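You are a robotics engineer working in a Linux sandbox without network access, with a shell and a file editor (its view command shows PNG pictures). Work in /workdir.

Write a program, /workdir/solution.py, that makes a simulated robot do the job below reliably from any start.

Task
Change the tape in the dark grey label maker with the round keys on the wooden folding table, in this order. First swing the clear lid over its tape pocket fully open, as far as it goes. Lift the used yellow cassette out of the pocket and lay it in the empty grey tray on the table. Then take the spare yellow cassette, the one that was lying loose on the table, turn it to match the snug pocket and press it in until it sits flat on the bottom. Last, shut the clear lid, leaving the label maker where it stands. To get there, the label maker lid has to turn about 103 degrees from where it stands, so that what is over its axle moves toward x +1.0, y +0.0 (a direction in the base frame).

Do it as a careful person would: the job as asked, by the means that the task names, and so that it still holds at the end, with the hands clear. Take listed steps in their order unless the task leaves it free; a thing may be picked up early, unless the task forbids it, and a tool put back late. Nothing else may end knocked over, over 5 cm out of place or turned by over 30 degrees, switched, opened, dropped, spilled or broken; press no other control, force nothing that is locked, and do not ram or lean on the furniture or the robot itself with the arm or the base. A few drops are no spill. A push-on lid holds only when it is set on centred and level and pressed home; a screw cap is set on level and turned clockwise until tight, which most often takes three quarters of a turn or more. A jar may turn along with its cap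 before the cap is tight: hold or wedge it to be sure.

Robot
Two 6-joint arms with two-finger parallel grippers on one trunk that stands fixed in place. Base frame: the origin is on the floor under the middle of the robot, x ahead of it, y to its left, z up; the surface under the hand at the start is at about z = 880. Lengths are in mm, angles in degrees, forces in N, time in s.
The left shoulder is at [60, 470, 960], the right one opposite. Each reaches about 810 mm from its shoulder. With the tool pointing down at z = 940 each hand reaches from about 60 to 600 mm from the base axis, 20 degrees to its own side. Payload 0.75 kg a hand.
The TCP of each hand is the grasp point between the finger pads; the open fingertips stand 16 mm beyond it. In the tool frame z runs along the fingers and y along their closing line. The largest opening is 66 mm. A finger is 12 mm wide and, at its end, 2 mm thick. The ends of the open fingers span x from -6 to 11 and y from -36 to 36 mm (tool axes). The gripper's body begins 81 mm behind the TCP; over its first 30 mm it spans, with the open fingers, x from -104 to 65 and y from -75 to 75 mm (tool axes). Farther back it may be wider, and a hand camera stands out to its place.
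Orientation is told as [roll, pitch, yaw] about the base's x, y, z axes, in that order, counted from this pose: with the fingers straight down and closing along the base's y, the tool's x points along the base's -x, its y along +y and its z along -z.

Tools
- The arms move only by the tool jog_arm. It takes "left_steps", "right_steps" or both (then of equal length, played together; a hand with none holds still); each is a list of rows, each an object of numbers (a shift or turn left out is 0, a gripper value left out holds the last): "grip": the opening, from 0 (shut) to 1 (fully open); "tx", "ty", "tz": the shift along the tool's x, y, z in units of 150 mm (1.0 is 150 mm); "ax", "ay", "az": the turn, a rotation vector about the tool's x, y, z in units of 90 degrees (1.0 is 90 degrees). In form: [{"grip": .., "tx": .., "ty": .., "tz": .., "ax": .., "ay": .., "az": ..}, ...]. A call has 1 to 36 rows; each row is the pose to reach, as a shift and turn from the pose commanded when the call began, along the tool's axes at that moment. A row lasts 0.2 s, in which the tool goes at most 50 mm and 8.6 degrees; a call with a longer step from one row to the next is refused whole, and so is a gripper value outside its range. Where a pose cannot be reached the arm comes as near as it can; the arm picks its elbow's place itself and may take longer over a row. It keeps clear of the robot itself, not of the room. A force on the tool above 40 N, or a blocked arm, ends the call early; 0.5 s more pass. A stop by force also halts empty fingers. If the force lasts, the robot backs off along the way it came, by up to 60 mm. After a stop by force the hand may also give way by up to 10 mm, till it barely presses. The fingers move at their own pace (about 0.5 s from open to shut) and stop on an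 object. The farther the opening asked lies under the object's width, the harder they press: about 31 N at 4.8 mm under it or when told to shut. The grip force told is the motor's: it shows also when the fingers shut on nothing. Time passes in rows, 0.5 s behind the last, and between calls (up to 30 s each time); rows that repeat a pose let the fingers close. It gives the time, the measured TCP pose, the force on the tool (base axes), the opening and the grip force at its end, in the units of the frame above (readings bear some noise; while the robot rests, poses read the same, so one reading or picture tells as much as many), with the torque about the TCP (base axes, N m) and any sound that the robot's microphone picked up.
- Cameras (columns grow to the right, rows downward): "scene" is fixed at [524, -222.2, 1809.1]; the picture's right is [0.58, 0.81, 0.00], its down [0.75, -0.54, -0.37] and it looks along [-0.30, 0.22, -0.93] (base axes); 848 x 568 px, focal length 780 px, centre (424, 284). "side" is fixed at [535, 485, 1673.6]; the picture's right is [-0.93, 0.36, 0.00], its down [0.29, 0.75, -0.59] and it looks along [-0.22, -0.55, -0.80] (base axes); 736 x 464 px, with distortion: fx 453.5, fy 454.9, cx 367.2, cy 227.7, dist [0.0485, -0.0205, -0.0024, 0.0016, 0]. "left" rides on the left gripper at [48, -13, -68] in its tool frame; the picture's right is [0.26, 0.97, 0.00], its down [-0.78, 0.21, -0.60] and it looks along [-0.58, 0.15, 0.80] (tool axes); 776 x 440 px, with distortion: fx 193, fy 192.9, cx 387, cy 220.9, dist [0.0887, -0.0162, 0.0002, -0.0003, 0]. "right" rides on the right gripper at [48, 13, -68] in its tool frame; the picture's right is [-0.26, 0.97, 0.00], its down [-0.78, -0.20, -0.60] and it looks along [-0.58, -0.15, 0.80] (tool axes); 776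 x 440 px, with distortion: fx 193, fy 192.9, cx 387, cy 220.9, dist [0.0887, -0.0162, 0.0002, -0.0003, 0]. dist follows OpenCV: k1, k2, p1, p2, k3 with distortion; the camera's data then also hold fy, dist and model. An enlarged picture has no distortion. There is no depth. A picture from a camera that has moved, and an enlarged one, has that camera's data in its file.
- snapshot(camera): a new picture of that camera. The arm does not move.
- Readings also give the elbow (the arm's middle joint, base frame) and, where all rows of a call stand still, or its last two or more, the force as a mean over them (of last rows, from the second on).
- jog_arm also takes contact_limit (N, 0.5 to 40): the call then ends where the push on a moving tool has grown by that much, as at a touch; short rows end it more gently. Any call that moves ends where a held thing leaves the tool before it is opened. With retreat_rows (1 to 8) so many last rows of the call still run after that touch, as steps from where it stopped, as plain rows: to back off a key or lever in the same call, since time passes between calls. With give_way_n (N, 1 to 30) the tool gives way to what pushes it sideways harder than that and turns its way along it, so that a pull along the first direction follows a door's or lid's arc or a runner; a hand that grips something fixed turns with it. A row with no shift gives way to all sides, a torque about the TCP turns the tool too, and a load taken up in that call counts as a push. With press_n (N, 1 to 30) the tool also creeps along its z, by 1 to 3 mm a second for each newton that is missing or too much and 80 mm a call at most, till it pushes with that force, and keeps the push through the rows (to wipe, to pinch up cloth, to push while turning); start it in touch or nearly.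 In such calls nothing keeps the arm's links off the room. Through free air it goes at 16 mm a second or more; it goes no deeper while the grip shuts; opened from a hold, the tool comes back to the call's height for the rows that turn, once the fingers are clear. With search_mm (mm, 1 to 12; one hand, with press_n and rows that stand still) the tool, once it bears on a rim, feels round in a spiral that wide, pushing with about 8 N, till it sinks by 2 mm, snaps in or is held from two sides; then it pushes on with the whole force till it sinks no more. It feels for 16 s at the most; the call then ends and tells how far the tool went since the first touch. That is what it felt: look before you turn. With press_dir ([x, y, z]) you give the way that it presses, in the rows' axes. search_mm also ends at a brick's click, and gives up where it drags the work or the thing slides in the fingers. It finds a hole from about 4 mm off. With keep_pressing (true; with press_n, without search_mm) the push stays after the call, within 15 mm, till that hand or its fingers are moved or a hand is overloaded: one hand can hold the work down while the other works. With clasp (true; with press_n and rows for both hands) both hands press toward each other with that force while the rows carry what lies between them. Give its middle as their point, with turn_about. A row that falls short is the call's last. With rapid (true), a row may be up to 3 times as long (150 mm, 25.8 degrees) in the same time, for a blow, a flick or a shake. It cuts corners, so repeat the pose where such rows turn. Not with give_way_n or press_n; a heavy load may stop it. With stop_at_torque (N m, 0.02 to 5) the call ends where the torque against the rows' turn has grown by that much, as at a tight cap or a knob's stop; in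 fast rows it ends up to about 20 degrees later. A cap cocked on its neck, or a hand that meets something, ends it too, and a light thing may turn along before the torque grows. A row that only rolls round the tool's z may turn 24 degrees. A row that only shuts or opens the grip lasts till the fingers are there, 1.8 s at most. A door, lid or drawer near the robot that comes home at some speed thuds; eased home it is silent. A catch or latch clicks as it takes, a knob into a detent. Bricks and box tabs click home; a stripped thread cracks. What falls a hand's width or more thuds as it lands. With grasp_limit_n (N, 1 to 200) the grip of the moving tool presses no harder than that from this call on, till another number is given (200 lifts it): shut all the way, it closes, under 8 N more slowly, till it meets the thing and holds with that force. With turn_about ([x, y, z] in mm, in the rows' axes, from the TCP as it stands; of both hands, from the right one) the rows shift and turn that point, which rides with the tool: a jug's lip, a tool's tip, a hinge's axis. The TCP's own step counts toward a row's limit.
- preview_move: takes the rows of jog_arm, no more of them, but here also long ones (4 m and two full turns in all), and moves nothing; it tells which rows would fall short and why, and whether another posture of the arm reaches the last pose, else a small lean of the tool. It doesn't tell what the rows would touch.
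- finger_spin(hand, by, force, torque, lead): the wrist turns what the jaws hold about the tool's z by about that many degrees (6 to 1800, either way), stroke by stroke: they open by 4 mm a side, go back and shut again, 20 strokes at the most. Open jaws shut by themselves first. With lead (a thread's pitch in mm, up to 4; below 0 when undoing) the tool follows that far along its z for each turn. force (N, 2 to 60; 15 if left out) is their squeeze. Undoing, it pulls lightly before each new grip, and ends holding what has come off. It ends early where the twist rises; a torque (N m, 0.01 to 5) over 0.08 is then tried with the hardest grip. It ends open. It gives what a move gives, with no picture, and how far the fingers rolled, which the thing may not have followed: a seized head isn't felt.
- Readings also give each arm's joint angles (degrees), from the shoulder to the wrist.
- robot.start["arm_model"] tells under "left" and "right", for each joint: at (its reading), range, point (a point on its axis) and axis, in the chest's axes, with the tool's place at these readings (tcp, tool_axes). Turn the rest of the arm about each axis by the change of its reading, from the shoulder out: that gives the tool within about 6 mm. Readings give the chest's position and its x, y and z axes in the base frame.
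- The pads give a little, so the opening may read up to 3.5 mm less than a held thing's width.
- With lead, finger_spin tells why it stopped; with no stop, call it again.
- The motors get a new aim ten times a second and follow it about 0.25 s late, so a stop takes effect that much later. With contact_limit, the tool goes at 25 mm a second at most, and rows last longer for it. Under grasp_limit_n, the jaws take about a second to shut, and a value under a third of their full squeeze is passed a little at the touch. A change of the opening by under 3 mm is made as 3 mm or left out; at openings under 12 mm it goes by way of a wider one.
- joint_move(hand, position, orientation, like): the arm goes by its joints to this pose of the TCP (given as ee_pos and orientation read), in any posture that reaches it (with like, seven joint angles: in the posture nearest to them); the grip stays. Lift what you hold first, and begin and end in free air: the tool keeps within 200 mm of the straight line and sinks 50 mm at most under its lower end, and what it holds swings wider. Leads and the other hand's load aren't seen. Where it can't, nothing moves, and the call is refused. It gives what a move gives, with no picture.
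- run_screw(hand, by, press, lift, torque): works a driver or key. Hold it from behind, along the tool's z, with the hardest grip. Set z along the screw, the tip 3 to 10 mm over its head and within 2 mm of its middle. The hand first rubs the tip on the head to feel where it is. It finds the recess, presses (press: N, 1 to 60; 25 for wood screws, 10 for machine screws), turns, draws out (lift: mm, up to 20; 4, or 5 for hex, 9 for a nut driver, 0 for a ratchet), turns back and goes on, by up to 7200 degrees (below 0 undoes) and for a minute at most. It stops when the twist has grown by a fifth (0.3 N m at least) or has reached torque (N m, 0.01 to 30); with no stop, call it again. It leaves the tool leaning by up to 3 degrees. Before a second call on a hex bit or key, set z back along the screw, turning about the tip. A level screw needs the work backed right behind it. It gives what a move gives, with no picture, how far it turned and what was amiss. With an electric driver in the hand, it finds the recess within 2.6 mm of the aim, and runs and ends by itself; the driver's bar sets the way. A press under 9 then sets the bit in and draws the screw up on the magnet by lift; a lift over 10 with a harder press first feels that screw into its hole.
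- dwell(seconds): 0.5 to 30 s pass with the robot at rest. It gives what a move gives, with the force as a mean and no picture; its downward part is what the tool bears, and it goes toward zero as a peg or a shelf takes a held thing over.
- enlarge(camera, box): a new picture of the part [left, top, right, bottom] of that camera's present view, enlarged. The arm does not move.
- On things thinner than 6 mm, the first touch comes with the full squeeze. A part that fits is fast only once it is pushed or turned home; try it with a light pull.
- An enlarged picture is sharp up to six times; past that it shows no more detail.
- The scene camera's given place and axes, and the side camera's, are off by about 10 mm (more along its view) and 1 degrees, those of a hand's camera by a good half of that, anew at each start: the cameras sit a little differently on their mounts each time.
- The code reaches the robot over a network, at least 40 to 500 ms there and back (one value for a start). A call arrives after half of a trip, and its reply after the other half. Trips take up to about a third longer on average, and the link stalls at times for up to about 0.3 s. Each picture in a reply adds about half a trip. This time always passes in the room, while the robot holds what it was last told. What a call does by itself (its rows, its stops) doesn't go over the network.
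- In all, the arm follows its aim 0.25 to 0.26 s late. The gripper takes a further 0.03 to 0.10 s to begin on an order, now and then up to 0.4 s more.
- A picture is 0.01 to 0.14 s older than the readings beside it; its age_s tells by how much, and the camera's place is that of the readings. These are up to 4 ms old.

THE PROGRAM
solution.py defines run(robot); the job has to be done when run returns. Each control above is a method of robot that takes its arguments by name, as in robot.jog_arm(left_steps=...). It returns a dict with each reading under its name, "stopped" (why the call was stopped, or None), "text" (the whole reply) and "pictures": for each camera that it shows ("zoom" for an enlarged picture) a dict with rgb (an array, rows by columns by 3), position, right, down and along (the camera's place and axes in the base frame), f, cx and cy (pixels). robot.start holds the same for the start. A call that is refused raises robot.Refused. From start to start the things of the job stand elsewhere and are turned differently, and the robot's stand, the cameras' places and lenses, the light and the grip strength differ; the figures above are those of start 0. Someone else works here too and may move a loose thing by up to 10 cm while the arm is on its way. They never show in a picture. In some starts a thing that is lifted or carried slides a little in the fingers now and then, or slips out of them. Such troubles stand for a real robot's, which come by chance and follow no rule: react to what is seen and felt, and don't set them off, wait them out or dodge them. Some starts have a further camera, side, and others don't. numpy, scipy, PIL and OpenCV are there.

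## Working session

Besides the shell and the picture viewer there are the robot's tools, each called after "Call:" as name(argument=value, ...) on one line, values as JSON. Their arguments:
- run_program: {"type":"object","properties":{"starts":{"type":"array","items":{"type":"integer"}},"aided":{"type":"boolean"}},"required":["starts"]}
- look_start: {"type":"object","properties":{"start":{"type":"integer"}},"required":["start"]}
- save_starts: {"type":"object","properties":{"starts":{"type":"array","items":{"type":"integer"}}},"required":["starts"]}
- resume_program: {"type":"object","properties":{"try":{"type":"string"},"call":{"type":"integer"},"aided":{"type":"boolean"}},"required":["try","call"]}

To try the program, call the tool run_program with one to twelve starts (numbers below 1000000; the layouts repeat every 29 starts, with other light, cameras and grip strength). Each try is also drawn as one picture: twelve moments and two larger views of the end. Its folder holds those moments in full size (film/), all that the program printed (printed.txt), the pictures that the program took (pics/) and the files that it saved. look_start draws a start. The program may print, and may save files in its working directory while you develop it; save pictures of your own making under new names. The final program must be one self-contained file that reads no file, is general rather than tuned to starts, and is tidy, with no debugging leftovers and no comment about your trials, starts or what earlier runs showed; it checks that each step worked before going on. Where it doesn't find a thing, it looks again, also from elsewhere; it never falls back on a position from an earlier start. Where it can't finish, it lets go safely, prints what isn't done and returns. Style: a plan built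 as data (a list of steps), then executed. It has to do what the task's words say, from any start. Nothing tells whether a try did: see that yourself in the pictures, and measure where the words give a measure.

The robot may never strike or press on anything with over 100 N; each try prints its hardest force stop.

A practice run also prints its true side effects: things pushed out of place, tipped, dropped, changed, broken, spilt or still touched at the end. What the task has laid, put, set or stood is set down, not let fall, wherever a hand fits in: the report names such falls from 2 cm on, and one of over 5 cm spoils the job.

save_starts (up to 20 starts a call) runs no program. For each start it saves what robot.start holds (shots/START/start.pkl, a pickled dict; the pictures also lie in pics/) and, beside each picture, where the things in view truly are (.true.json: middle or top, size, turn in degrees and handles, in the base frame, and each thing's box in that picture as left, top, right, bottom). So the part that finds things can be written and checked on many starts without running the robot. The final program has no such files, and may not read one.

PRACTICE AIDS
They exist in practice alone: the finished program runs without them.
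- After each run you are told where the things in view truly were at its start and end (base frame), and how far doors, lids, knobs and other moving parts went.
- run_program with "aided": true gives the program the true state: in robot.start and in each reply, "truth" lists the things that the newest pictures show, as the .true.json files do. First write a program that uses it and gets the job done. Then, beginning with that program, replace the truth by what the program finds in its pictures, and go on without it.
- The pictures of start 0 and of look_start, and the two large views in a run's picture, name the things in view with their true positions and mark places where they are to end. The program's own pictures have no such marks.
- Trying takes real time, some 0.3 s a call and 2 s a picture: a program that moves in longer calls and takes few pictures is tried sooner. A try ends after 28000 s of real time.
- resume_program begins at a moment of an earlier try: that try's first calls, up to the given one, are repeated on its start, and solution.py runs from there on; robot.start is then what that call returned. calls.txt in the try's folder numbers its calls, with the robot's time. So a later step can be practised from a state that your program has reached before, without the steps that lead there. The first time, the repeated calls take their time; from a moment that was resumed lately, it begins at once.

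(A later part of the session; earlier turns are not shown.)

```bash
cd /workdir; cat > tab.py <<'E'
import pickle,json,glob,sys
for i in range(29):
    try: s=pickle.load(open(f'shots/{i}/start.pkl','rb'))
    except: continue
    T={}
    for f in glob.glob(f'shots/{i}/pics/*.true.json'):
        for t in json.load(open(f))['things']: T[t['name']]=t
    print(i,list(s['pictures']),s['left_ee_pos'],s['right_ee_pos'],s['chest position'],s['pictures']['scene']['position'],s['pictures']['scene']['f'],s['pictures']['left']['f'])
    for n in ['label maker','label maker lid','label tape cassette','label maker tape bay','spare tape cassette','odds and ends tray']:
        t=dict(T.get(n,{})); t.pop('box',0); t.pop('name',0);print('    ',n,t)
    print('    ',[n for n in T if 'label' not in n])
E
python3 tab.py
```

```text
0 ['scene', 'right', 'left', 'side'] [306.4, 177.7, 1098.7] [287.8, -35.6, 1096.9] [0.0, -0.2, 960.0] [ 524.  -222.2 1809.1] 780.3 193.0
     label maker {'centre': [400.0, 60.0, 900.0], 'size': [220.0, 200.0, 40.0], 'yaw': -90.0, 'tilt': 0, 'foot_top_z': [880.0, 920.0]}
     label maker lid {'centre': [458.0, 100.0, 925.0], 'handles': [[432.0, 100.0, 945.0]], 'moves': 'turns', 'axis': [0.0, 1.0, 0.0], 'pivot': [502.0, 100.0, 925.0], 'now': -0.0, 'shut_open': [0.0, 105.0]}
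     label tape cassette {'centre': [460.0, 100.0, 905.0], 'size': [60.0, 44.0, 18.0], 'yaw': -90.0, 'tilt': 0, 'foot_top_z': [896.0, 914.0]}
     label maker tape bay {'top': [460.0, 100.0, 896.0], 'size': [120.0, 64.0], 'yaw': -90.0}
     spare tape cassette {'centre': [398.0, 282.0, 889.0], 'size': [60.0, 44.0, 18.0], 'yaw': -17.0, 'tilt': 0, 'foot_top_z': [880.0, 898.0]}
     odds and ends tray {'centre': [311.0, -193.0, 895.0], 'size': [180.0, 120.0, 30.0], 'yaw': -128.0, 'tilt': 0, 'foot_top_z': [880.0, 910.0]}
     ['odds and ends tray', 'spare tape cassette', 'stain brush', 'sponge', 'brass door key']
1 ['scene', 'right', 'left', 'side'] [259.0, 130.9, 1123.7] [277.3, -85.8, 1126.2] [0.1, -0.1, 960.0] [ 408.7  102.3 1835.5] 604.7 193.0
     label maker {'centre': [400.0, 10.0, 900.0], 'size': [220.0, 200.0, 40.0], 'yaw': -90.0, 'tilt': 0, 'foot_top_z': [880.0, 920.0]}
     label maker lid {'centre': [458.0, 50.0, 925.0], 'handles': [[432.0, 50.0, 945.0]], 'moves': 'turns', 'axis': [0.0, 1.0, 0.0], 'pivot': [502.0, 50.0, 925.0], 'now': -0.0, 'shut_open': [0.0, 105.0]}
     label tape cassette {'centre': [460.0, 50.0, 905.0], 'size': [60.0, 44.0, 18.0], 'yaw': -90.0, 'tilt': 0, 'foot_top_z': [896.0, 914.0]}
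     label maker tape bay {'top': [460.0, 50.0, 896.0], 'size': [120.0, 64.0], 'yaw': -90.0}
     spare tape cassette {'centre': [317.0, 235.0, 889.0], 'size': [60.0, 44.0, 18.0], 'yaw': 39.0, 'tilt': 0, 'foot_top_z': [880.0, 898.0]}
     odds and ends tray {'centre': [319.0, -237.0, 895.0], 'size': [180.0, 120.0, 30.0], 'yaw': 149.0, 'tilt': 0, 'foot_top_z': [880.0, 910.0]}
     ['odds and ends tray', 'spare tape cassette', 'stain brush', 'sponge', 'kitchen scale tare button']
2 ['scene', 'right', 'left', 'side'] [326.8, 261.5, 1099.0] [287.1, -43.6, 1096.7] [-0.1, -0.2, 959.9] [ 360.   131.7 1902.9] 517.6 193.0
     label maker {'centre': [400.0, 60.0, 900.0], 'size': [220.0, 200.0, 40.0], 'yaw': -90.0, 'tilt': 0, 'foot_top_z': [880.0, 920.0]}
     label maker lid {'centre': [458.0, 100.0, 925.0], 'handles': [[432.0, 100.0, 945.0]], 'moves': 'turns', 'axis': [0.0, 1.0, 0.0], 'pivot': [502.0, 100.0, 925.0], 'now': -0.0, 'shut_open': [0.0, 105.0]}
     label tape cassette {'centre': [460.0, 100.0, 905.0], 'size': [60.0, 44.0, 18.0], 'yaw': -90.0, 'tilt': 0, 'foot_top_z': [896.0, 914.0]}
     label maker tape bay {'top': [460.0, 100.0, 896.0], 'size': [120.0, 64.0], 'yaw': -90.0}
     spare tape cassette {'centre': [396.0, 388.0, 889.0], 'size': [60.0, 44.0, 18.0], 'yaw': -152.0, 'tilt': 0, 'foot_top_z': [880.0, 898.0]}
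     odds and ends tray {'centre': [333.0, -170.0, 895.0], 'size': [180.0, 120.0, 30.0], 'yaw': 67.0, 'tilt': 0, 'foot_top_z': [880.0, 910.0]}
     ['odds and ends tray', 'spare tape cassette', 'stain brush', 'sponge', 'brass door key']
3 ['scene', 'right', 'left', 'side'] [266.5, 113.7, 1098.5] [274.7, -90.7, 1098.0] [-0.1, 0.1, 960.1] [ 474.1 -279.8 1803.2] 780.3 193.0
     label maker {'centre': [400.0, 10.0, 900.0], 'size': [220.0, 200.0, 40.0], 'yaw': -90.0, 'tilt': 0, 'foot_top_z': [880.0, 920.0]}
     label maker lid {'centre': [458.0, 50.0, 925.0], 'handles': [[432.0, 50.0, 945.0]], 'moves': 'turns', 'axis': [0.0, 1.0, 0.0], 'pivot': [502.0, 50.0, 925.0], 'now': -0.0, 'shut_open': [0.0, 105.0]}
     label tape cassette {'centre': [460.0, 50.0, 905.0], 'size': [60.0, 44.0, 18.0], 'yaw': -90.0, 'tilt': 0, 'foot_top_z': [896.0, 914.0]}
     label maker tape bay {'top': [460.0, 50.0, 896.0], 'size': [120.0, 64.0], 'yaw': -90.0}
     spare tape cassette {'centre': [352.0, 239.0, 889.0], 'size': [60.0, 44.0, 18.0], 'yaw': -5.0, 'tilt': 0, 'foot_top_z': [880.0, 898.0]}
     odds and ends tray {'centre': [358.0, -246.0, 895.0], 'size': [180.0, 120.0, 30.0], 'yaw': -143.0, 'tilt': 0, 'foot_top_z': [880.0, 910.0]}
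     ['odds and ends tray', 'spare tape cassette', 'stain brush', 'sponge', 'kitchen scale tare button']
4 ['scene', 'right', 'left', 'side'] [309.7, 172.7, 1098.7] [271.9, -101.8, 1098.3] [-0.1, -0.1, 959.9] [ 456.4  107.7 2211.2] 780.3 193.0
     label maker {'centre': [400.0, 10.0, 900.0], 'size': [220.0, 200.0, 40.0], 'yaw': -90.0, 'tilt': 0, 'foot_top_z': [880.0, 920.0]}
     label maker lid {'centre': [458.0, 50.0, 925.0], 'handles': [[432.0, 50.0, 945.0]], 'moves': 'turns', 'axis': [0.0, 1.0, 0.0], 'pivot': [502.0, 50.0, 925.0], 'now': -0.0, 'shut_open': [0.0, 105.0]}
     label tape cassette {'centre': [460.0, 50.0, 905.0], 'size': [60.0, 44.0, 18.0], 'yaw': -90.0, 'tilt': 0, 'foot_top_z': [896.0, 914.0]}
     label maker tape bay {'top': [460.0, 50.0, 896.0], 'size': [120.0, 64.0], 'yaw': -90.0}
     spare tape cassette {'centre': [387.0, 266.0, 889.0], 'size': [60.0, 44.0, 18.0], 'yaw': -50.0, 'tilt': 0, 'foot_top_z': [880.0, 898.0]}
     odds and ends tray {'centre': [309.0, -247.0, 895.0], 'size': [180.0, 120.0, 30.0], 'yaw': -168.0, 'tilt': 0, 'foot_top_z': [880.0, 910.0]}
     ['odds and ends tray', 'spare tape cassette', 'stain brush', 'sponge', 'brass door key']
5 ['scene', 'right', 'left', 'side'] [302.9, 184.6, 1099.5] [274.4, -94.9, 1097.8] [-0.0, 0.2, 960.1] [ 520.6   10.2 1883.9] 780.3 193.0
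     label maker {'centre': [400.0, 10.0, 900.0], 'size': [220.0, 200.0, 40.0], 'yaw': -90.0, 'tilt': 0, 'foot_top_z': [880.0, 920.0]}
     label maker lid {'centre': [458.0, 50.0, 925.0], 'handles': [[432.0, 50.0, 945.0]], 'moves': 'turns', 'axis': [0.0, 1.0, 0.0], 'pivot': [502.0, 50.0, 925.0], 'now': -0.0, 'shut_open': [0.0, 105.0]}
     label tape cassette {'centre': [460.0, 50.0, 905.0], 'size': [60.0, 44.0, 18.0], 'yaw': -90.0, 'tilt': 0, 'foot_top_z': [896.0, 914.0]}
     label maker tape bay {'top': [460.0, 50.0, 896.0], 'size': [120.0, 64.0], 'yaw': -90.0}
     spare tape cassette {'centre': [443.0, 312.0, 889.0], 'size': [60.0, 44.0, 18.0], 'yaw': 4.0, 'tilt': 0, 'foot_top_z': [880.0, 898.0]}
     odds and ends tray {'centre': [347.0, -230.0, 895.0], 'size': [180.0, 120.0, 30.0], 'yaw': -62.0, 'tilt': 0, 'foot_top_z': [880.0, 910.0]}
     ['odds and ends tray', 'spare tape cassette', 'stain brush', 'sponge', 'brass door key']
6 ['scene', 'right', 'left', 'side'] [268.9, 109.6, 1098.8] [280.0, -77.1, 1097.9] [0.2, 0.1, 960.1] [ 372.    42.3 1853.1] 676.1 193.0
     label maker {'centre': [450.0, 10.0, 900.0], 'size': [220.0, 200.0, 40.0], 'yaw': -90.0, 'tilt': 0, 'foot_top_z': [880.0, 920.0]}
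     label maker lid {'centre': [508.0, 50.0, 925.0], 'handles': [[482.0, 50.0, 945.0]], 'moves': 'turns', 'axis': [0.0, 1.0, 0.0], 'pivot': [552.0, 50.0, 925.0], 'now': -0.0, 'shut_open': [0.0, 105.0]}
     label tape cassette {'centre': [510.0, 50.0, 905.0], 'size': [60.0, 44.0, 18.0], 'yaw': -90.0, 'tilt': 0, 'foot_top_z': [896.0, 914.0]}
     label maker tape bay {'top': [510.0, 50.0, 896.0], 'size': [120.0, 64.0], 'yaw': -90.0}
     spare tape cassette {'centre': [481.0, 174.0, 889.0], 'size': [60.0, 44.0, 18.0], 'yaw': 154.0, 'tilt': 0, 'foot_top_z': [880.0, 898.0]}
     odds and ends tray {'centre': [378.0, -253.0, 895.0], 'size': [180.0, 120.0, 30.0], 'yaw': 157.0, 'tilt': 0, 'foot_top_z': [880.0, 910.0]}
     ['odds and ends tray', 'spare tape cassette', 'stain brush', 'yellow dishcloth', 'sponge']
7 ['scene', 'right', 'left', 'side'] [277.1, 86.8, 1097.8] [265.1, -116.7, 1099.1] [-0.1, 0.2, 959.9] [ 522.3   97.4 1882.2] 662.4 193.0
     label maker {'centre': [400.0, -40.0, 900.0], 'size': [220.0, 200.0, 40.0], 'yaw': -90.0, 'tilt': 0, 'foot_top_z': [880.0, 920.0]}
     label maker lid {'centre': [458.0, 0.0, 925.0], 'handles': [[432.0, 0.0, 945.0]], 'moves': 'turns', 'axis': [0.0, 1.0, 0.0], 'pivot': [502.0, 0.0, 925.0], 'now': -0.0, 'shut_open': [0.0, 105.0]}
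     label tape cassette {'centre': [460.0, 0.0, 905.0], 'size': [60.0, 44.0, 18.0], 'yaw': -90.0, 'tilt': 0, 'foot_top_z': [896.0, 914.0]}
     label maker tape bay {'top': [460.0, 0.0, 896.0], 'size': [120.0, 64.0], 'yaw': -90.0}
     spare tape cassette {'centre': [433.0, 282.0, 889.0], 'size': [60.0, 44.0, 18.0], 'yaw': 104.0, 'tilt': 0, 'foot_top_z': [880.0, 898.0]}
     odds and ends tray {'centre': [367.0, -318.0, 895.0], 'size': [180.0, 120.0, 30.0], 'yaw': 10.0, 'tilt': 0, 'foot_top_z': [880.0, 910.0]}
     ['odds and ends tray', 'spare tape cassette', 'stain brush', 'sponge', 'brass door key']
8 ['scene', 'right', 'left', 'side'] [303.1, 184.1, 1119.9] [276.4, -88.6, 1098.6] [0.0, -0.0, 960.1] [ 372.7  -77.5 1851.1] 780.3 193.0
     label maker {'centre': [400.0, 10.0, 900.0], 'size': [220.0, 200.0, 40.0], 'yaw': -90.0, 'tilt': 0, 'foot_top_z': [880.0, 920.0]}
     label maker lid {'centre': [458.0, 50.0, 925.0], 'handles': [[432.0, 50.0, 945.0]], 'moves': 'turns', 'axis': [0.0, 1.0, 0.0], 'pivot': [502.0, 50.0, 925.0], 'now': -0.0, 'shut_open': [0.0, 105.0]}
     label tape cassette {'centre': [460.0, 50.0, 905.0], 'size': [60.0, 44.0, 18.0], 'yaw': -90.0, 'tilt': 0, 'foot_top_z': [896.0, 914.0]}
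     label maker tape bay {'top': [460.0, 50.0, 896.0], 'size': [120.0, 64.0], 'yaw': -90.0}
     spare tape cassette {'centre': [358.0, 237.0, 889.0], 'size': [60.0, 44.0, 18.0], 'yaw': 152.0, 'tilt': 0, 'foot_top_z': [880.0, 898.0]}
     odds and ends tray {'centre': [324.0, -241.0, 895.0], 'size': [180.0, 120.0, 30.0], 'yaw': 22.0, 'tilt': 0, 'foot_top_z': [880.0, 910.0]}
     ['odds and ends tray', 'spare tape cassette', 'stain brush', 'sponge', 'brass door key']
9 ['scene', 'right', 'left', 'side'] [282.8, 65.3, 1097.7] [315.6, -160.8, 1098.9] [0.1, 0.2, 960.0] [ 642.9    6.2 2174.2] 780.3 193.0
     label maker {'centre': [400.0, -90.0, 900.0], 'size': [220.0, 200.0, 40.0], 'yaw': -90.0, 'tilt': 0, 'foot_top_z': [880.0, 920.0]}
     label maker lid {'centre': [458.0, -50.0, 925.0], 'handles': [[432.0, -50.0, 945.0]], 'moves': 'turns', 'axis': [0.0, 1.0, 0.0], 'pivot': [502.0, -50.0, 925.0], 'now': -0.0, 'shut_open': [0.0, 105.0]}
     label tape cassette {'centre': [460.0, -50.0, 905.0], 'size': [60.0, 44.0, 18.0], 'yaw': -90.0, 'tilt': 0, 'foot_top_z': [896.0, 914.0]}
     label maker tape bay {'top': [460.0, -50.0, 896.0], 'size': [120.0, 64.0], 'yaw': -90.0}
     spare tape cassette {'centre': [412.0, 154.0, 889.0], 'size': [60.0, 44.0, 18.0], 'yaw': -120.0, 'tilt': 0, 'foot_top_z': [880.0, 898.0]}
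     odds and ends tray {'centre': [326.0, -333.0, 895.0], 'size': [180.0, 120.0, 30.0], 'yaw': 82.0, 'tilt': 0, 'foot_top_z': [880.0, 910.0]}
     ['odds and ends tray', 'spare tape cassette', 'stain brush', 'sponge', 'brass door key']
10 ['scene', 'right', 'left', 'side'] [302.4, 185.6, 1146.0] [268.9, -109.2, 1098.5] [0.0, -0.2, 960.1] [ 647.4  267.5 2173.2] 780.3 193.0
     label maker {'centre': [450.0, 10.0, 900.0], 'size': [220.0, 200.0, 40.0], 'yaw': -90.0, 'tilt': 0, 'foot_top_z': [880.0, 920.0]}
     label maker lid {'centre': [508.0, 50.0, 925.0], 'handles': [[482.0, 50.0, 945.0]], 'moves': 'turns', 'axis': [0.0, 1.0, 0.0], 'pivot': [552.0, 50.0, 925.0], 'now': -0.0, 'shut_open': [0.0, 105.0]}
     label tape cassette {'centre': [510.0, 50.0, 905.0], 'size': [60.0, 44.0, 18.0], 'yaw': -90.0, 'tilt': 0, 'foot_top_z': [896.0, 914.0]}
     label maker tape bay {'top': [510.0, 50.0, 896.0], 'size': [120.0, 64.0], 'yaw': -90.0}
     spare tape cassette {'centre': [436.0, 317.0, 889.0], 'size': [60.0, 44.0, 18.0], 'yaw': 70.0, 'tilt': 0, 'foot_top_z': [880.0, 898.0]}
     odds and ends tray {'centre': [380.0, -226.0, 895.0], 'size': [180.0, 120.0, 30.0], 'yaw': -13.0, 'tilt': 0, 'foot_top_z': [880.0, 910.0]}
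     ['odds and ends tray', 'spare tape cassette', 'stain brush', 'sponge', 'sock drawer', 'yellow dishcloth', 'stain kit drawer']
11 ['scene', 'right', 'left', 'side'] [301.7, 186.8, 1132.8] [277.4, -85.7, 1097.7] [0.1, 0.0, 960.0] [ 459.2  -43.4 1849.4] 780.3 193.0
     label maker {'centre': [400.0, 10.0, 900.0], 'size': [220.0, 200.0, 40.0], 'yaw': -90.0, 'tilt': 0, 'foot_top_z': [880.0, 920.0]}
     label maker lid {'centre': [458.0, 50.0, 925.0], 'handles': [[432.0, 50.0, 945.0]], 'moves': 'turns', 'axis': [0.0, 1.0, 0.0], 'pivot': [502.0, 50.0, 925.0], 'now': -0.0, 'shut_open': [0.0, 105.0]}
     label tape cassette {'centre': [460.0, 50.0, 905.0], 'size': [60.0, 44.0, 18.0], 'yaw': -90.0, 'tilt': 0, 'foot_top_z': [896.0, 914.0]}
     label maker tape bay {'top': [460.0, 50.0, 896.0], 'size': [120.0, 64.0], 'yaw': -90.0}
     spare tape cassette {'centre': [436.0, 305.0, 889.0], 'size': [60.0, 44.0, 18.0], 'yaw': -93.0, 'tilt': 0, 'foot_top_z': [880.0, 898.0]}
     odds and ends tray {'centre': [372.0, -191.0, 895.0], 'size': [180.0, 120.0, 30.0], 'yaw': -2.0, 'tilt': 0, 'foot_top_z': [880.0, 910.0]}
     ['odds and ends tray', 'spare tape cassette', 'stain brush', 'sponge', 'brass door key']
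12 ['scene', 'right', 'left', 'side'] [269.7, 106.5, 1098.2] [277.9, -83.1, 1098.3] [0.1, 0.0, 959.9] [ 346.7   69.1 1833.1] 676.4 193.0
     label maker {'centre': [400.0, 10.0, 900.0], 'size': [220.0, 200.0, 40.0], 'yaw': -90.0, 'tilt': 0, 'foot_top_z': [880.0, 920.0]}
     label maker lid {'centre': [458.0, 50.0, 925.0], 'handles': [[432.0, 50.0, 945.0]], 'moves': 'turns', 'axis': [0.0, 1.0, 0.0], 'pivot': [502.0, 50.0, 925.0], 'now': -0.0, 'shut_open': [0.0, 105.0]}
     label tape cassette {'centre': [460.0, 50.0, 905.0], 'size': [60.0, 44.0, 18.0], 'yaw': -90.0, 'tilt': 0, 'foot_top_z': [896.0, 914.0]}
     label maker tape bay {'top': [460.0, 50.0, 896.0], 'size': [120.0, 64.0], 'yaw': -90.0}
     spare tape cassette {'centre': [365.0, 206.0, 889.0], 'size': [60.0, 44.0, 18.0], 'yaw': 27.0, 'tilt': 0, 'foot_top_z': [880.0, 898.0]}
     odds and ends tray {'centre': [389.0, -238.0, 895.0], 'size': [180.0, 120.0, 30.0], 'yaw': 106.0, 'tilt': 0, 'foot_top_z': [880.0, 910.0]}
     ['odds and ends tray', 'spare tape cassette', 'stain brush', 'sponge', 'kitchen scale tare button']
13 ['scene', 'right', 'left', 'side'] [306.4, 177.5, 1098.9] [274.3, -93.7, 1098.1] [-0.0, 0.1, 960.2] [ 314.7 -463.7 2100.2] 780.3 193.0
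     label maker {'centre': [400.0, 10.0, 900.0], 'size': [220.0, 200.0, 40.0], 'yaw': -90.0, 'tilt': 0, 'foot_top_z': [880.0, 920.0]}
     label maker lid {'centre': [458.0, 50.0, 925.0], 'handles': [[432.0, 50.0, 945.0]], 'moves': 'turns', 'axis': [0.0, 1.0, 0.0], 'pivot': [502.0, 50.0, 925.0], 'now': -0.0, 'shut_open': [0.0, 105.0]}
     label tape cassette {'centre': [460.0, 50.0, 905.0], 'size': [60.0, 44.0, 18.0], 'yaw': -90.0, 'tilt': 0, 'foot_top_z': [896.0, 914.0]}
     label maker tape bay {'top': [460.0, 50.0, 896.0], 'size': [120.0, 64.0], 'yaw': -90.0}
     spare tape cassette {'centre': [427.0, 195.0, 889.0], 'size': [60.0, 44.0, 18.0], 'yaw': 3.0, 'tilt': 0, 'foot_top_z': [880.0, 898.0]}
     odds and ends tray {'centre': [308.0, -197.0, 895.0], 'size': [180.0, 120.0, 30.0], 'yaw': -10.0, 'tilt': 0, 'foot_top_z': [880.0, 910.0]}
     ['odds and ends tray', 'spare tape cassette', 'stain brush', 'sponge', 'brass door key']
14 ['scene', 'right', 'left', 'side'] [298.9, 190.7, 1098.9] [274.9, -91.6, 1098.7] [-0.1, -0.1, 960.1] [ 472.  -158.5 1815.1] 780.3 193.0
     label maker {'centre': [400.0, 10.0, 900.0], 'size': [220.0, 200.0, 40.0], 'yaw': -90.0, 'tilt': 0, 'foot_top_z': [880.0, 920.0]}
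     label maker lid {'centre': [458.0, 50.0, 925.0], 'handles': [[432.0, 50.0, 945.0]], 'moves': 'turns', 'axis': [0.0, 1.0, 0.0], 'pivot': [502.0, 50.0, 925.0], 'now': -0.0, 'shut_open': [0.0, 105.0]}
     label tape cassette {'centre': [460.0, 50.0, 905.0], 'size': [60.0, 44.0, 18.0], 'yaw': -90.0, 'tilt': 0, 'foot_top_z': [896.0, 914.0]}
     label maker tape bay {'top': [460.0, 50.0, 896.0], 'size': [120.0, 64.0], 'yaw': -90.0}
     spare tape cassette {'centre': [308.0, 240.0, 889.0], 'size': [60.0, 44.0, 18.0], 'yaw': 114.0, 'tilt': 0, 'foot_top_z': [880.0, 898.0]}
     odds and ends tray {'centre': [319.0, -227.0, 895.0], 'size': [180.0, 120.0, 30.0], 'yaw': -177.0, 'tilt': 0, 'foot_top_z': [880.0, 910.0]}
     ['odds and ends tray', 'spare tape cassette', 'stain brush', 'sponge', 'brass door key']
15 ['scene', 'right', 'left', 'side'] [307.4, 176.4, 1098.6] [284.6, -56.1, 1096.9] [-0.0, 0.1, 959.9] [ 379.3   50.4 1870.3] 662.6 193.0
     label maker {'centre': [400.0, 10.0, 900.0], 'size': [220.0, 200.0, 40.0], 'yaw': -90.0, 'tilt': 0, 'foot_top_z': [880.0, 920.0]}
     label maker lid {'centre': [458.0, 50.0, 925.0], 'handles': [[432.0, 50.0, 945.0]], 'moves': 'turns', 'axis': [0.0, 1.0, 0.0], 'pivot': [502.0, 50.0, 925.0], 'now': -0.0, 'shut_open': [0.0, 105.0]}
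     label tape cassette {'centre': [460.0, 50.0, 905.0], 'size': [60.0, 44.0, 18.0], 'yaw': -90.0, 'tilt': 0, 'foot_top_z': [896.0, 914.0]}
     label maker tape bay {'top': [460.0, 50.0, 896.0], 'size': [120.0, 64.0], 'yaw': -90.0}
     spare tape cassette {'centre': [378.0, 330.0, 889.0], 'size': [60.0, 44.0, 18.0], 'yaw': -14.0, 'tilt': 0, 'foot_top_z': [880.0, 898.0]}
     odds and ends tray {'centre': [307.0, -191.0, 895.0], 'size': [180.0, 120.0, 30.0], 'yaw': -173.0, 'tilt': 0, 'foot_top_z': [880.0, 910.0]}
     ['odds and ends tray', 'spare tape cassette', 'stain brush', 'sponge', 'brass door key']
16 ['scene', 'right', 'left', 'side'] [268.1, 111.9, 1098.1] [260.3, -127.7, 1098.7] [0.0, -0.0, 960.1] [ 510.8 -135.8 1817.4] 780.3 193.0
     label maker {'centre': [450.0, -40.0, 900.0], 'size': [220.0, 200.0, 40.0], 'yaw': -90.0, 'tilt': 0, 'foot_top_z': [880.0, 920.0]}
     label maker lid {'centre': [508.0, 0.0, 925.0], 'handles': [[482.0, 0.0, 945.0]], 'moves': 'turns', 'axis': [0.0, 1.0, 0.0], 'pivot': [552.0, 0.0, 925.0], 'now': -0.0, 'shut_open': [0.0, 105.0]}
     label tape cassette {'centre': [510.0, 0.0, 905.0], 'size': [60.0, 44.0, 18.0], 'yaw': -90.0, 'tilt': 0, 'foot_top_z': [896.0, 914.0]}
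     label maker tape bay {'top': [510.0, 0.0, 896.0], 'size': [120.0, 64.0], 'yaw': -90.0}
     spare tape cassette {'centre': [357.0, 153.0, 889.0], 'size': [60.0, 44.0, 18.0], 'yaw': 148.0, 'tilt': 0, 'foot_top_z': [880.0, 898.0]}
     odds and ends tray {'centre': [414.0, -286.0, 895.0], 'size': [180.0, 120.0, 30.0], 'yaw': -88.0, 'tilt': 0, 'foot_top_z': [880.0, 910.0]}
     ['odds and ends tray', 'spare tape cassette', 'stain brush', 'sponge']
17 ['scene', 'right', 'left', 'side'] [309.5, 173.9, 1099.0] [270.5, -105.2, 1119.9] [0.1, 0.1, 960.0] [ 341.5 -291.1 1835.9] 780.3 193.0
     label maker {'centre': [400.0, 10.0, 900.0], 'size': [220.0, 200.0, 40.0], 'yaw': -90.0, 'tilt': 0, 'foot_top_z': [880.0, 920.0]}
     label maker lid {'centre': [458.0, 50.0, 925.0], 'handles': [[432.0, 50.0, 945.0]], 'moves': 'turns', 'axis': [0.0, 1.0, 0.0], 'pivot': [502.0, 50.0, 925.0], 'now': -0.0, 'shut_open': [0.0, 105.0]}
     label tape cassette {'centre': [460.0, 50.0, 905.0], 'size': [60.0, 44.0, 18.0], 'yaw': -90.0, 'tilt': 0, 'foot_top_z': [896.0, 914.0]}
     label maker tape bay {'top': [460.0, 50.0, 896.0], 'size': [120.0, 64.0], 'yaw': -90.0}
     spare tape cassette {'centre': [437.0, 248.0, 889.0], 'size': [60.0, 44.0, 18.0], 'yaw': -64.0, 'tilt': 0, 'foot_top_z': [880.0, 898.0]}
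     odds and ends tray {'centre': [364.0, -229.0, 895.0], 'size': [180.0, 120.0, 30.0], 'yaw': 72.0, 'tilt': 0, 'foot_top_z': [880.0, 910.0]}
     ['odds and ends tray', 'spare tape cassette', 'stain brush', 'sponge', 'brass door key']
18 ['scene', 'right', 'left', 'side'] [277.6, 84.7, 1098.1] [262.1, -123.8, 1099.0] [0.1, 0.1, 959.8] [ 309.6 -254.3 1825.5] 780.3 193.0
     label maker {'centre': [400.0, -40.0, 900.0], 'size': [220.0, 200.0, 40.0], 'yaw': -90.0, 'tilt': 0, 'foot_top_z': [880.0, 920.0]}
     label maker lid {'centre': [458.0, 0.0, 925.0], 'handles': [[432.0, 0.0, 945.0]], 'moves': 'turns', 'axis': [0.0, 1.0, 0.0], 'pivot': [502.0, 0.0, 925.0], 'now': -0.0, 'shut_open': [0.0, 105.0]}
     label tape cassette {'centre': [460.0, 0.0, 905.0], 'size': [60.0, 44.0, 18.0], 'yaw': -90.0, 'tilt': 0, 'foot_top_z': [896.0, 914.0]}
     label maker tape bay {'top': [460.0, 0.0, 896.0], 'size': [120.0, 64.0], 'yaw': -90.0}
     spare tape cassette {'centre': [357.0, 127.0, 889.0], 'size': [60.0, 44.0, 18.0], 'yaw': -33.0, 'tilt': 0, 'foot_top_z': [880.0, 898.0]}
     odds and ends tray {'centre': [344.0, -297.0, 895.0], 'size': [180.0, 120.0, 30.0], 'yaw': 75.0, 'tilt': 0, 'foot_top_z': [880.0, 910.0]}
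     ['odds and ends tray', 'spare tape cassette', 'stain brush', 'sponge', 'brass door key']
19 ['scene', 'right', 'left', 'side'] [304.7, 181.2, 1098.7] [268.5, -110.7, 1098.2] [0.0, -0.0, 959.9] [ 408.2  -95.2 1862.1] 780.3 193.0
     label maker {'centre': [400.0, 10.0, 900.0], 'size': [220.0, 200.0, 40.0], 'yaw': -90.0, 'tilt': 0, 'foot_top_z': [880.0, 920.0]}
     label maker lid {'centre': [458.0, 50.0, 925.0], 'handles': [[432.0, 50.0, 945.0]], 'moves': 'turns', 'axis': [0.0, 1.0, 0.0], 'pivot': [502.0, 50.0, 925.0], 'now': -0.0, 'shut_open': [0.0, 105.0]}
     label tape cassette {'centre': [460.0, 50.0, 905.0], 'size': [60.0, 44.0, 18.0], 'yaw': -90.0, 'tilt': 0, 'foot_top_z': [896.0, 914.0]}
     label maker tape bay {'top': [460.0, 50.0, 896.0], 'size': [120.0, 64.0], 'yaw': -90.0}
     spare tape cassette {'centre': [401.0, 238.0, 889.0], 'size': [60.0, 44.0, 18.0], 'yaw': 101.0, 'tilt': 0, 'foot_top_z': [880.0, 898.0]}
     odds and ends tray {'centre': [312.0, -247.0, 895.0], 'size': [180.0, 120.0, 30.0], 'yaw': 90.0, 'tilt': 0, 'foot_top_z': [880.0, 910.0]}
     ['odds and ends tray', 'spare tape cassette', 'stain brush', 'sponge', 'brass door key']
```

```bash
cd /workdir; cat > mont.py <<'E'
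import pickle,numpy as np,cv2,sys
from PIL import Image
ims=[]
for i in range(20):
    s=pickle.load(open(f'shots/{i}/start.pkl','rb'))
    im=s['pictures']['scene']['rgb'].copy()
    im=cv2.resize(im,(636,426),interpolation=cv2.INTER_AREA)
    cv2.putText(im,str(i),(5,30),0,1,(255,0,0),2)
    ims.append(im)
for k in range(0,18,9):
    Image.fromarray(np.vstack([np.hstack(ims[k+3*r:k+3*r+3]) for r in range(3)])).save(f'/tmp/m{k}.png')
E
python3 mont.py
```

```text
(no output)
```

View /tmp/m0.png

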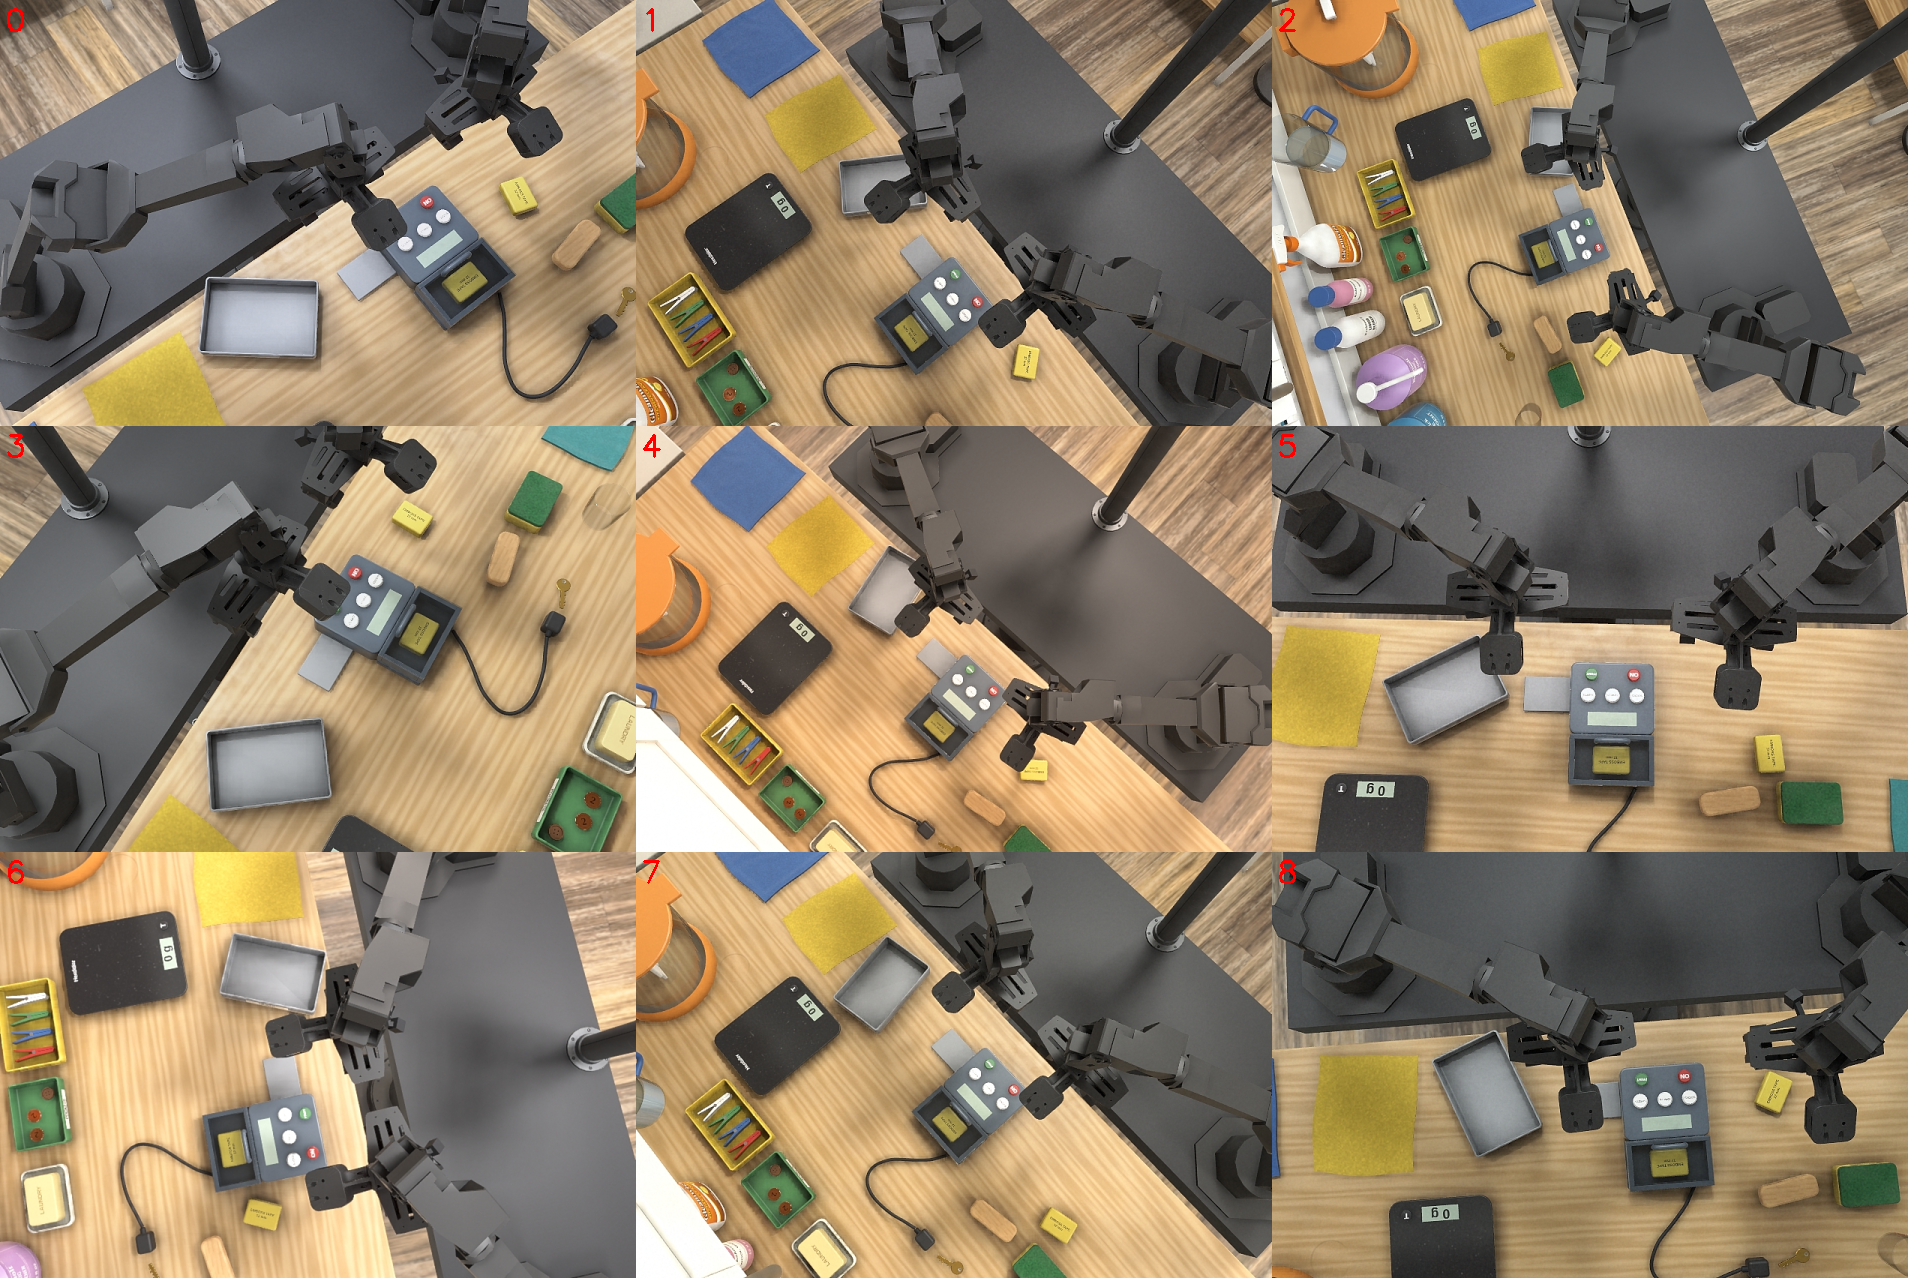

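View /tmp/m9.png

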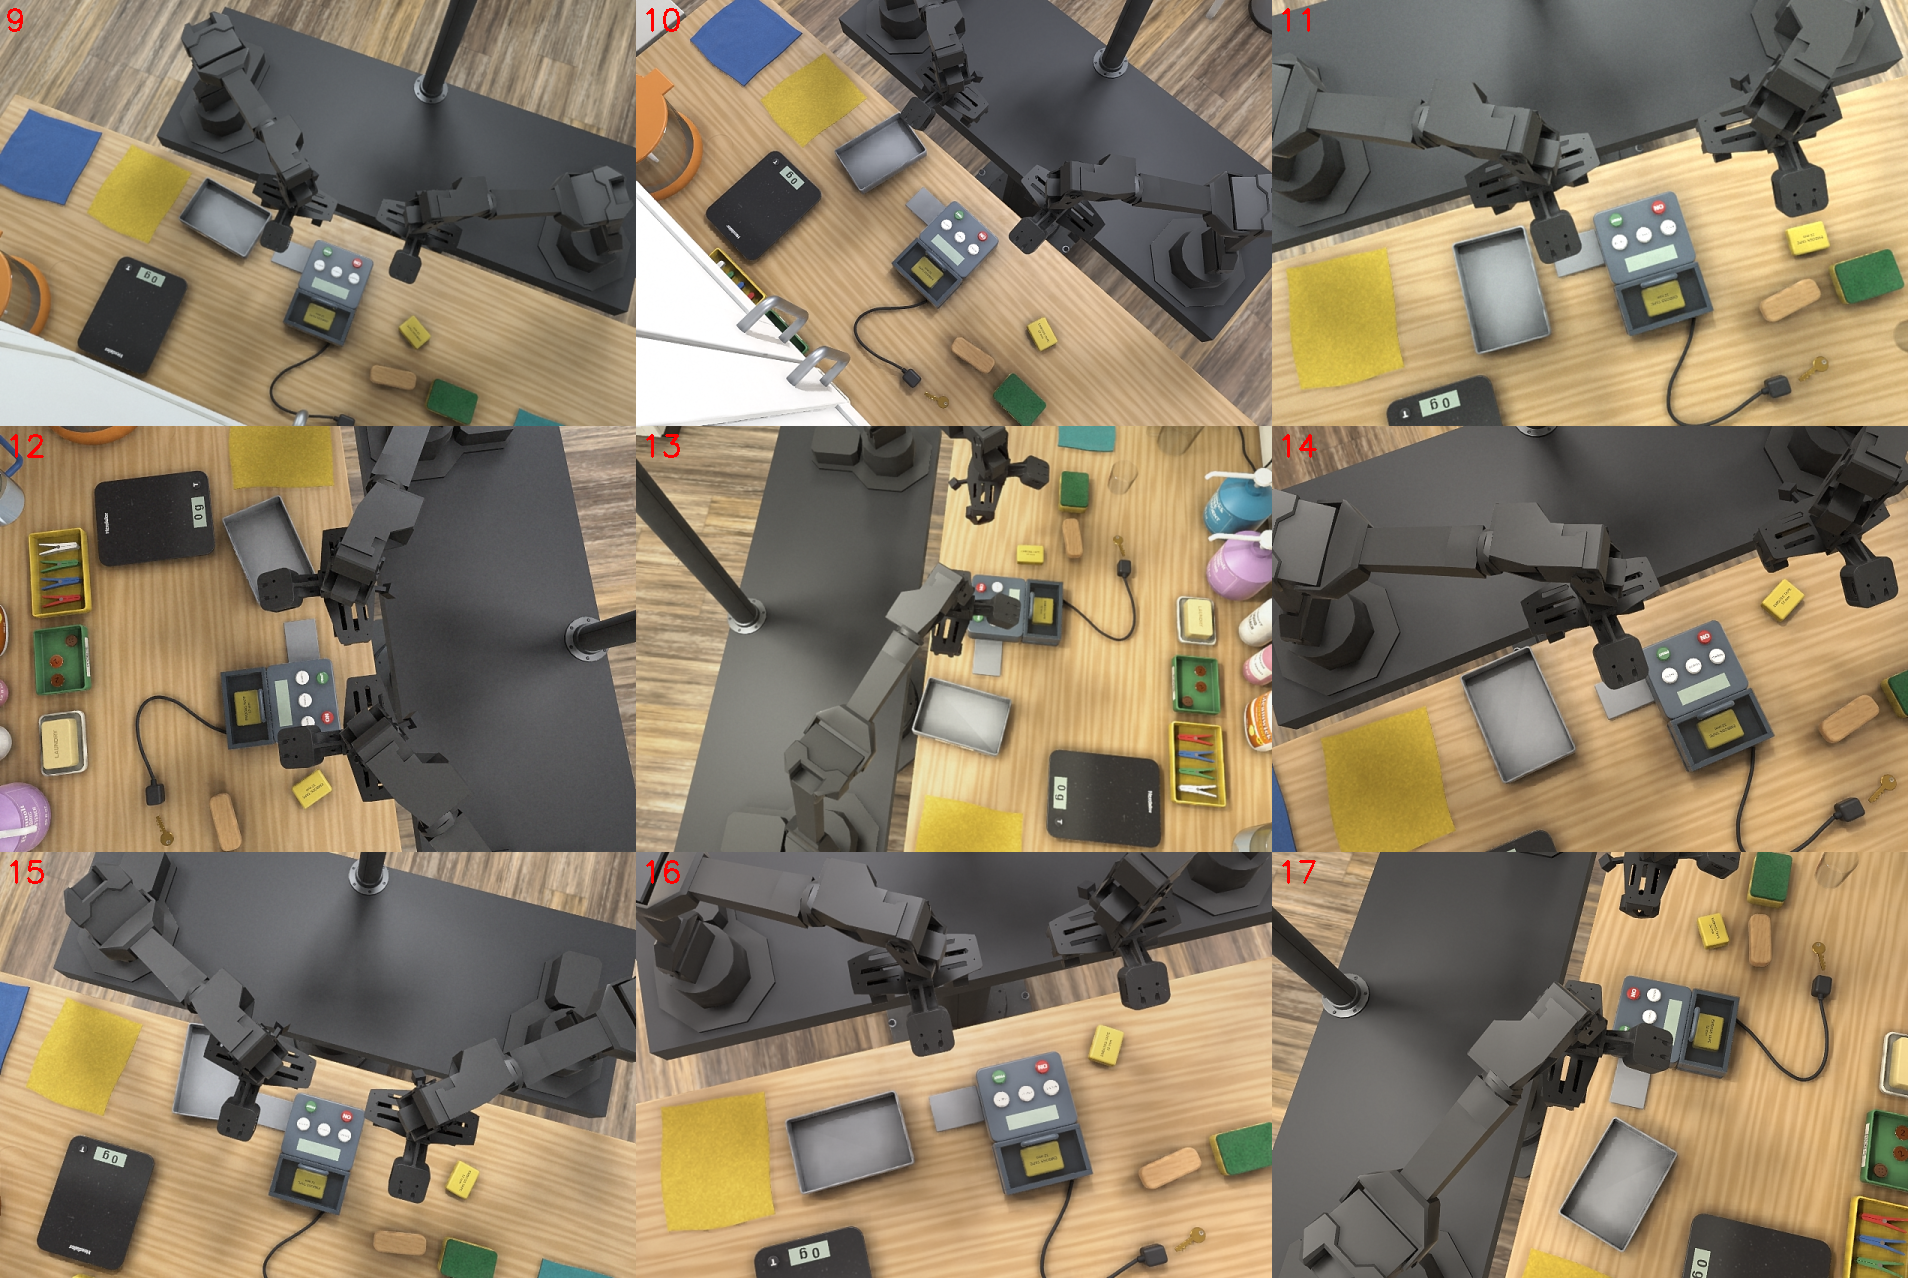

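```bash
cd /workdir; cat > solution.py <<'E'
import numpy as np
from PIL import Image
def proj(c,p):
    d=np.array(p,float)-c['position']
    z=d@c['along']
    return c['cx']+c['f']*(d@c['right'])/z, c['cy']+c['f']*(d@c['down'])/z
def run(robot):
    T={t['name']:t for t in robot.start['truth']} if isinstance(robot.start['truth'],list) else robot.start['truth']
    print(robot.start['truth'])
    p=T['label maker lid']['centre']
    for cam in ['scene','side']:
        u,v=proj(robot.start['pictures'][cam],p)
        w=70 if cam=='scene' else 60
        r=robot.enlarge(camera=cam,box=[int(u-w),int(v-w*.67),int(u+w),int(v+w*.67)])
        print(r['text'], {k:(v if k!='rgb' else v.shape) for k,v in r['pictures']['zoom'].items()})
    r=robot.jog_arm(left_steps=[{'tx':-0.1*i,'ty':-0.06*i,'tz':0.05*i} for i in range(1,9)])
    print(r['text'],r.keys(),r['pictures'].keys())
    r=robot.snapshot(camera='left')
    print(r['text'],r.keys())
    r=robot.enlarge(camera='left',box=[258,70,518,220])
    print(r['text'], {k:(v if k!='rgb' else v.shape) for k,v in r['pictures']['zoom'].items()})
    r=robot.preview_move(left_steps=[{'tx':-1}])
    print(r)
    r=robot.dwell(seconds=0.5)
    print(r)
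E
```

```text
(no output)
```

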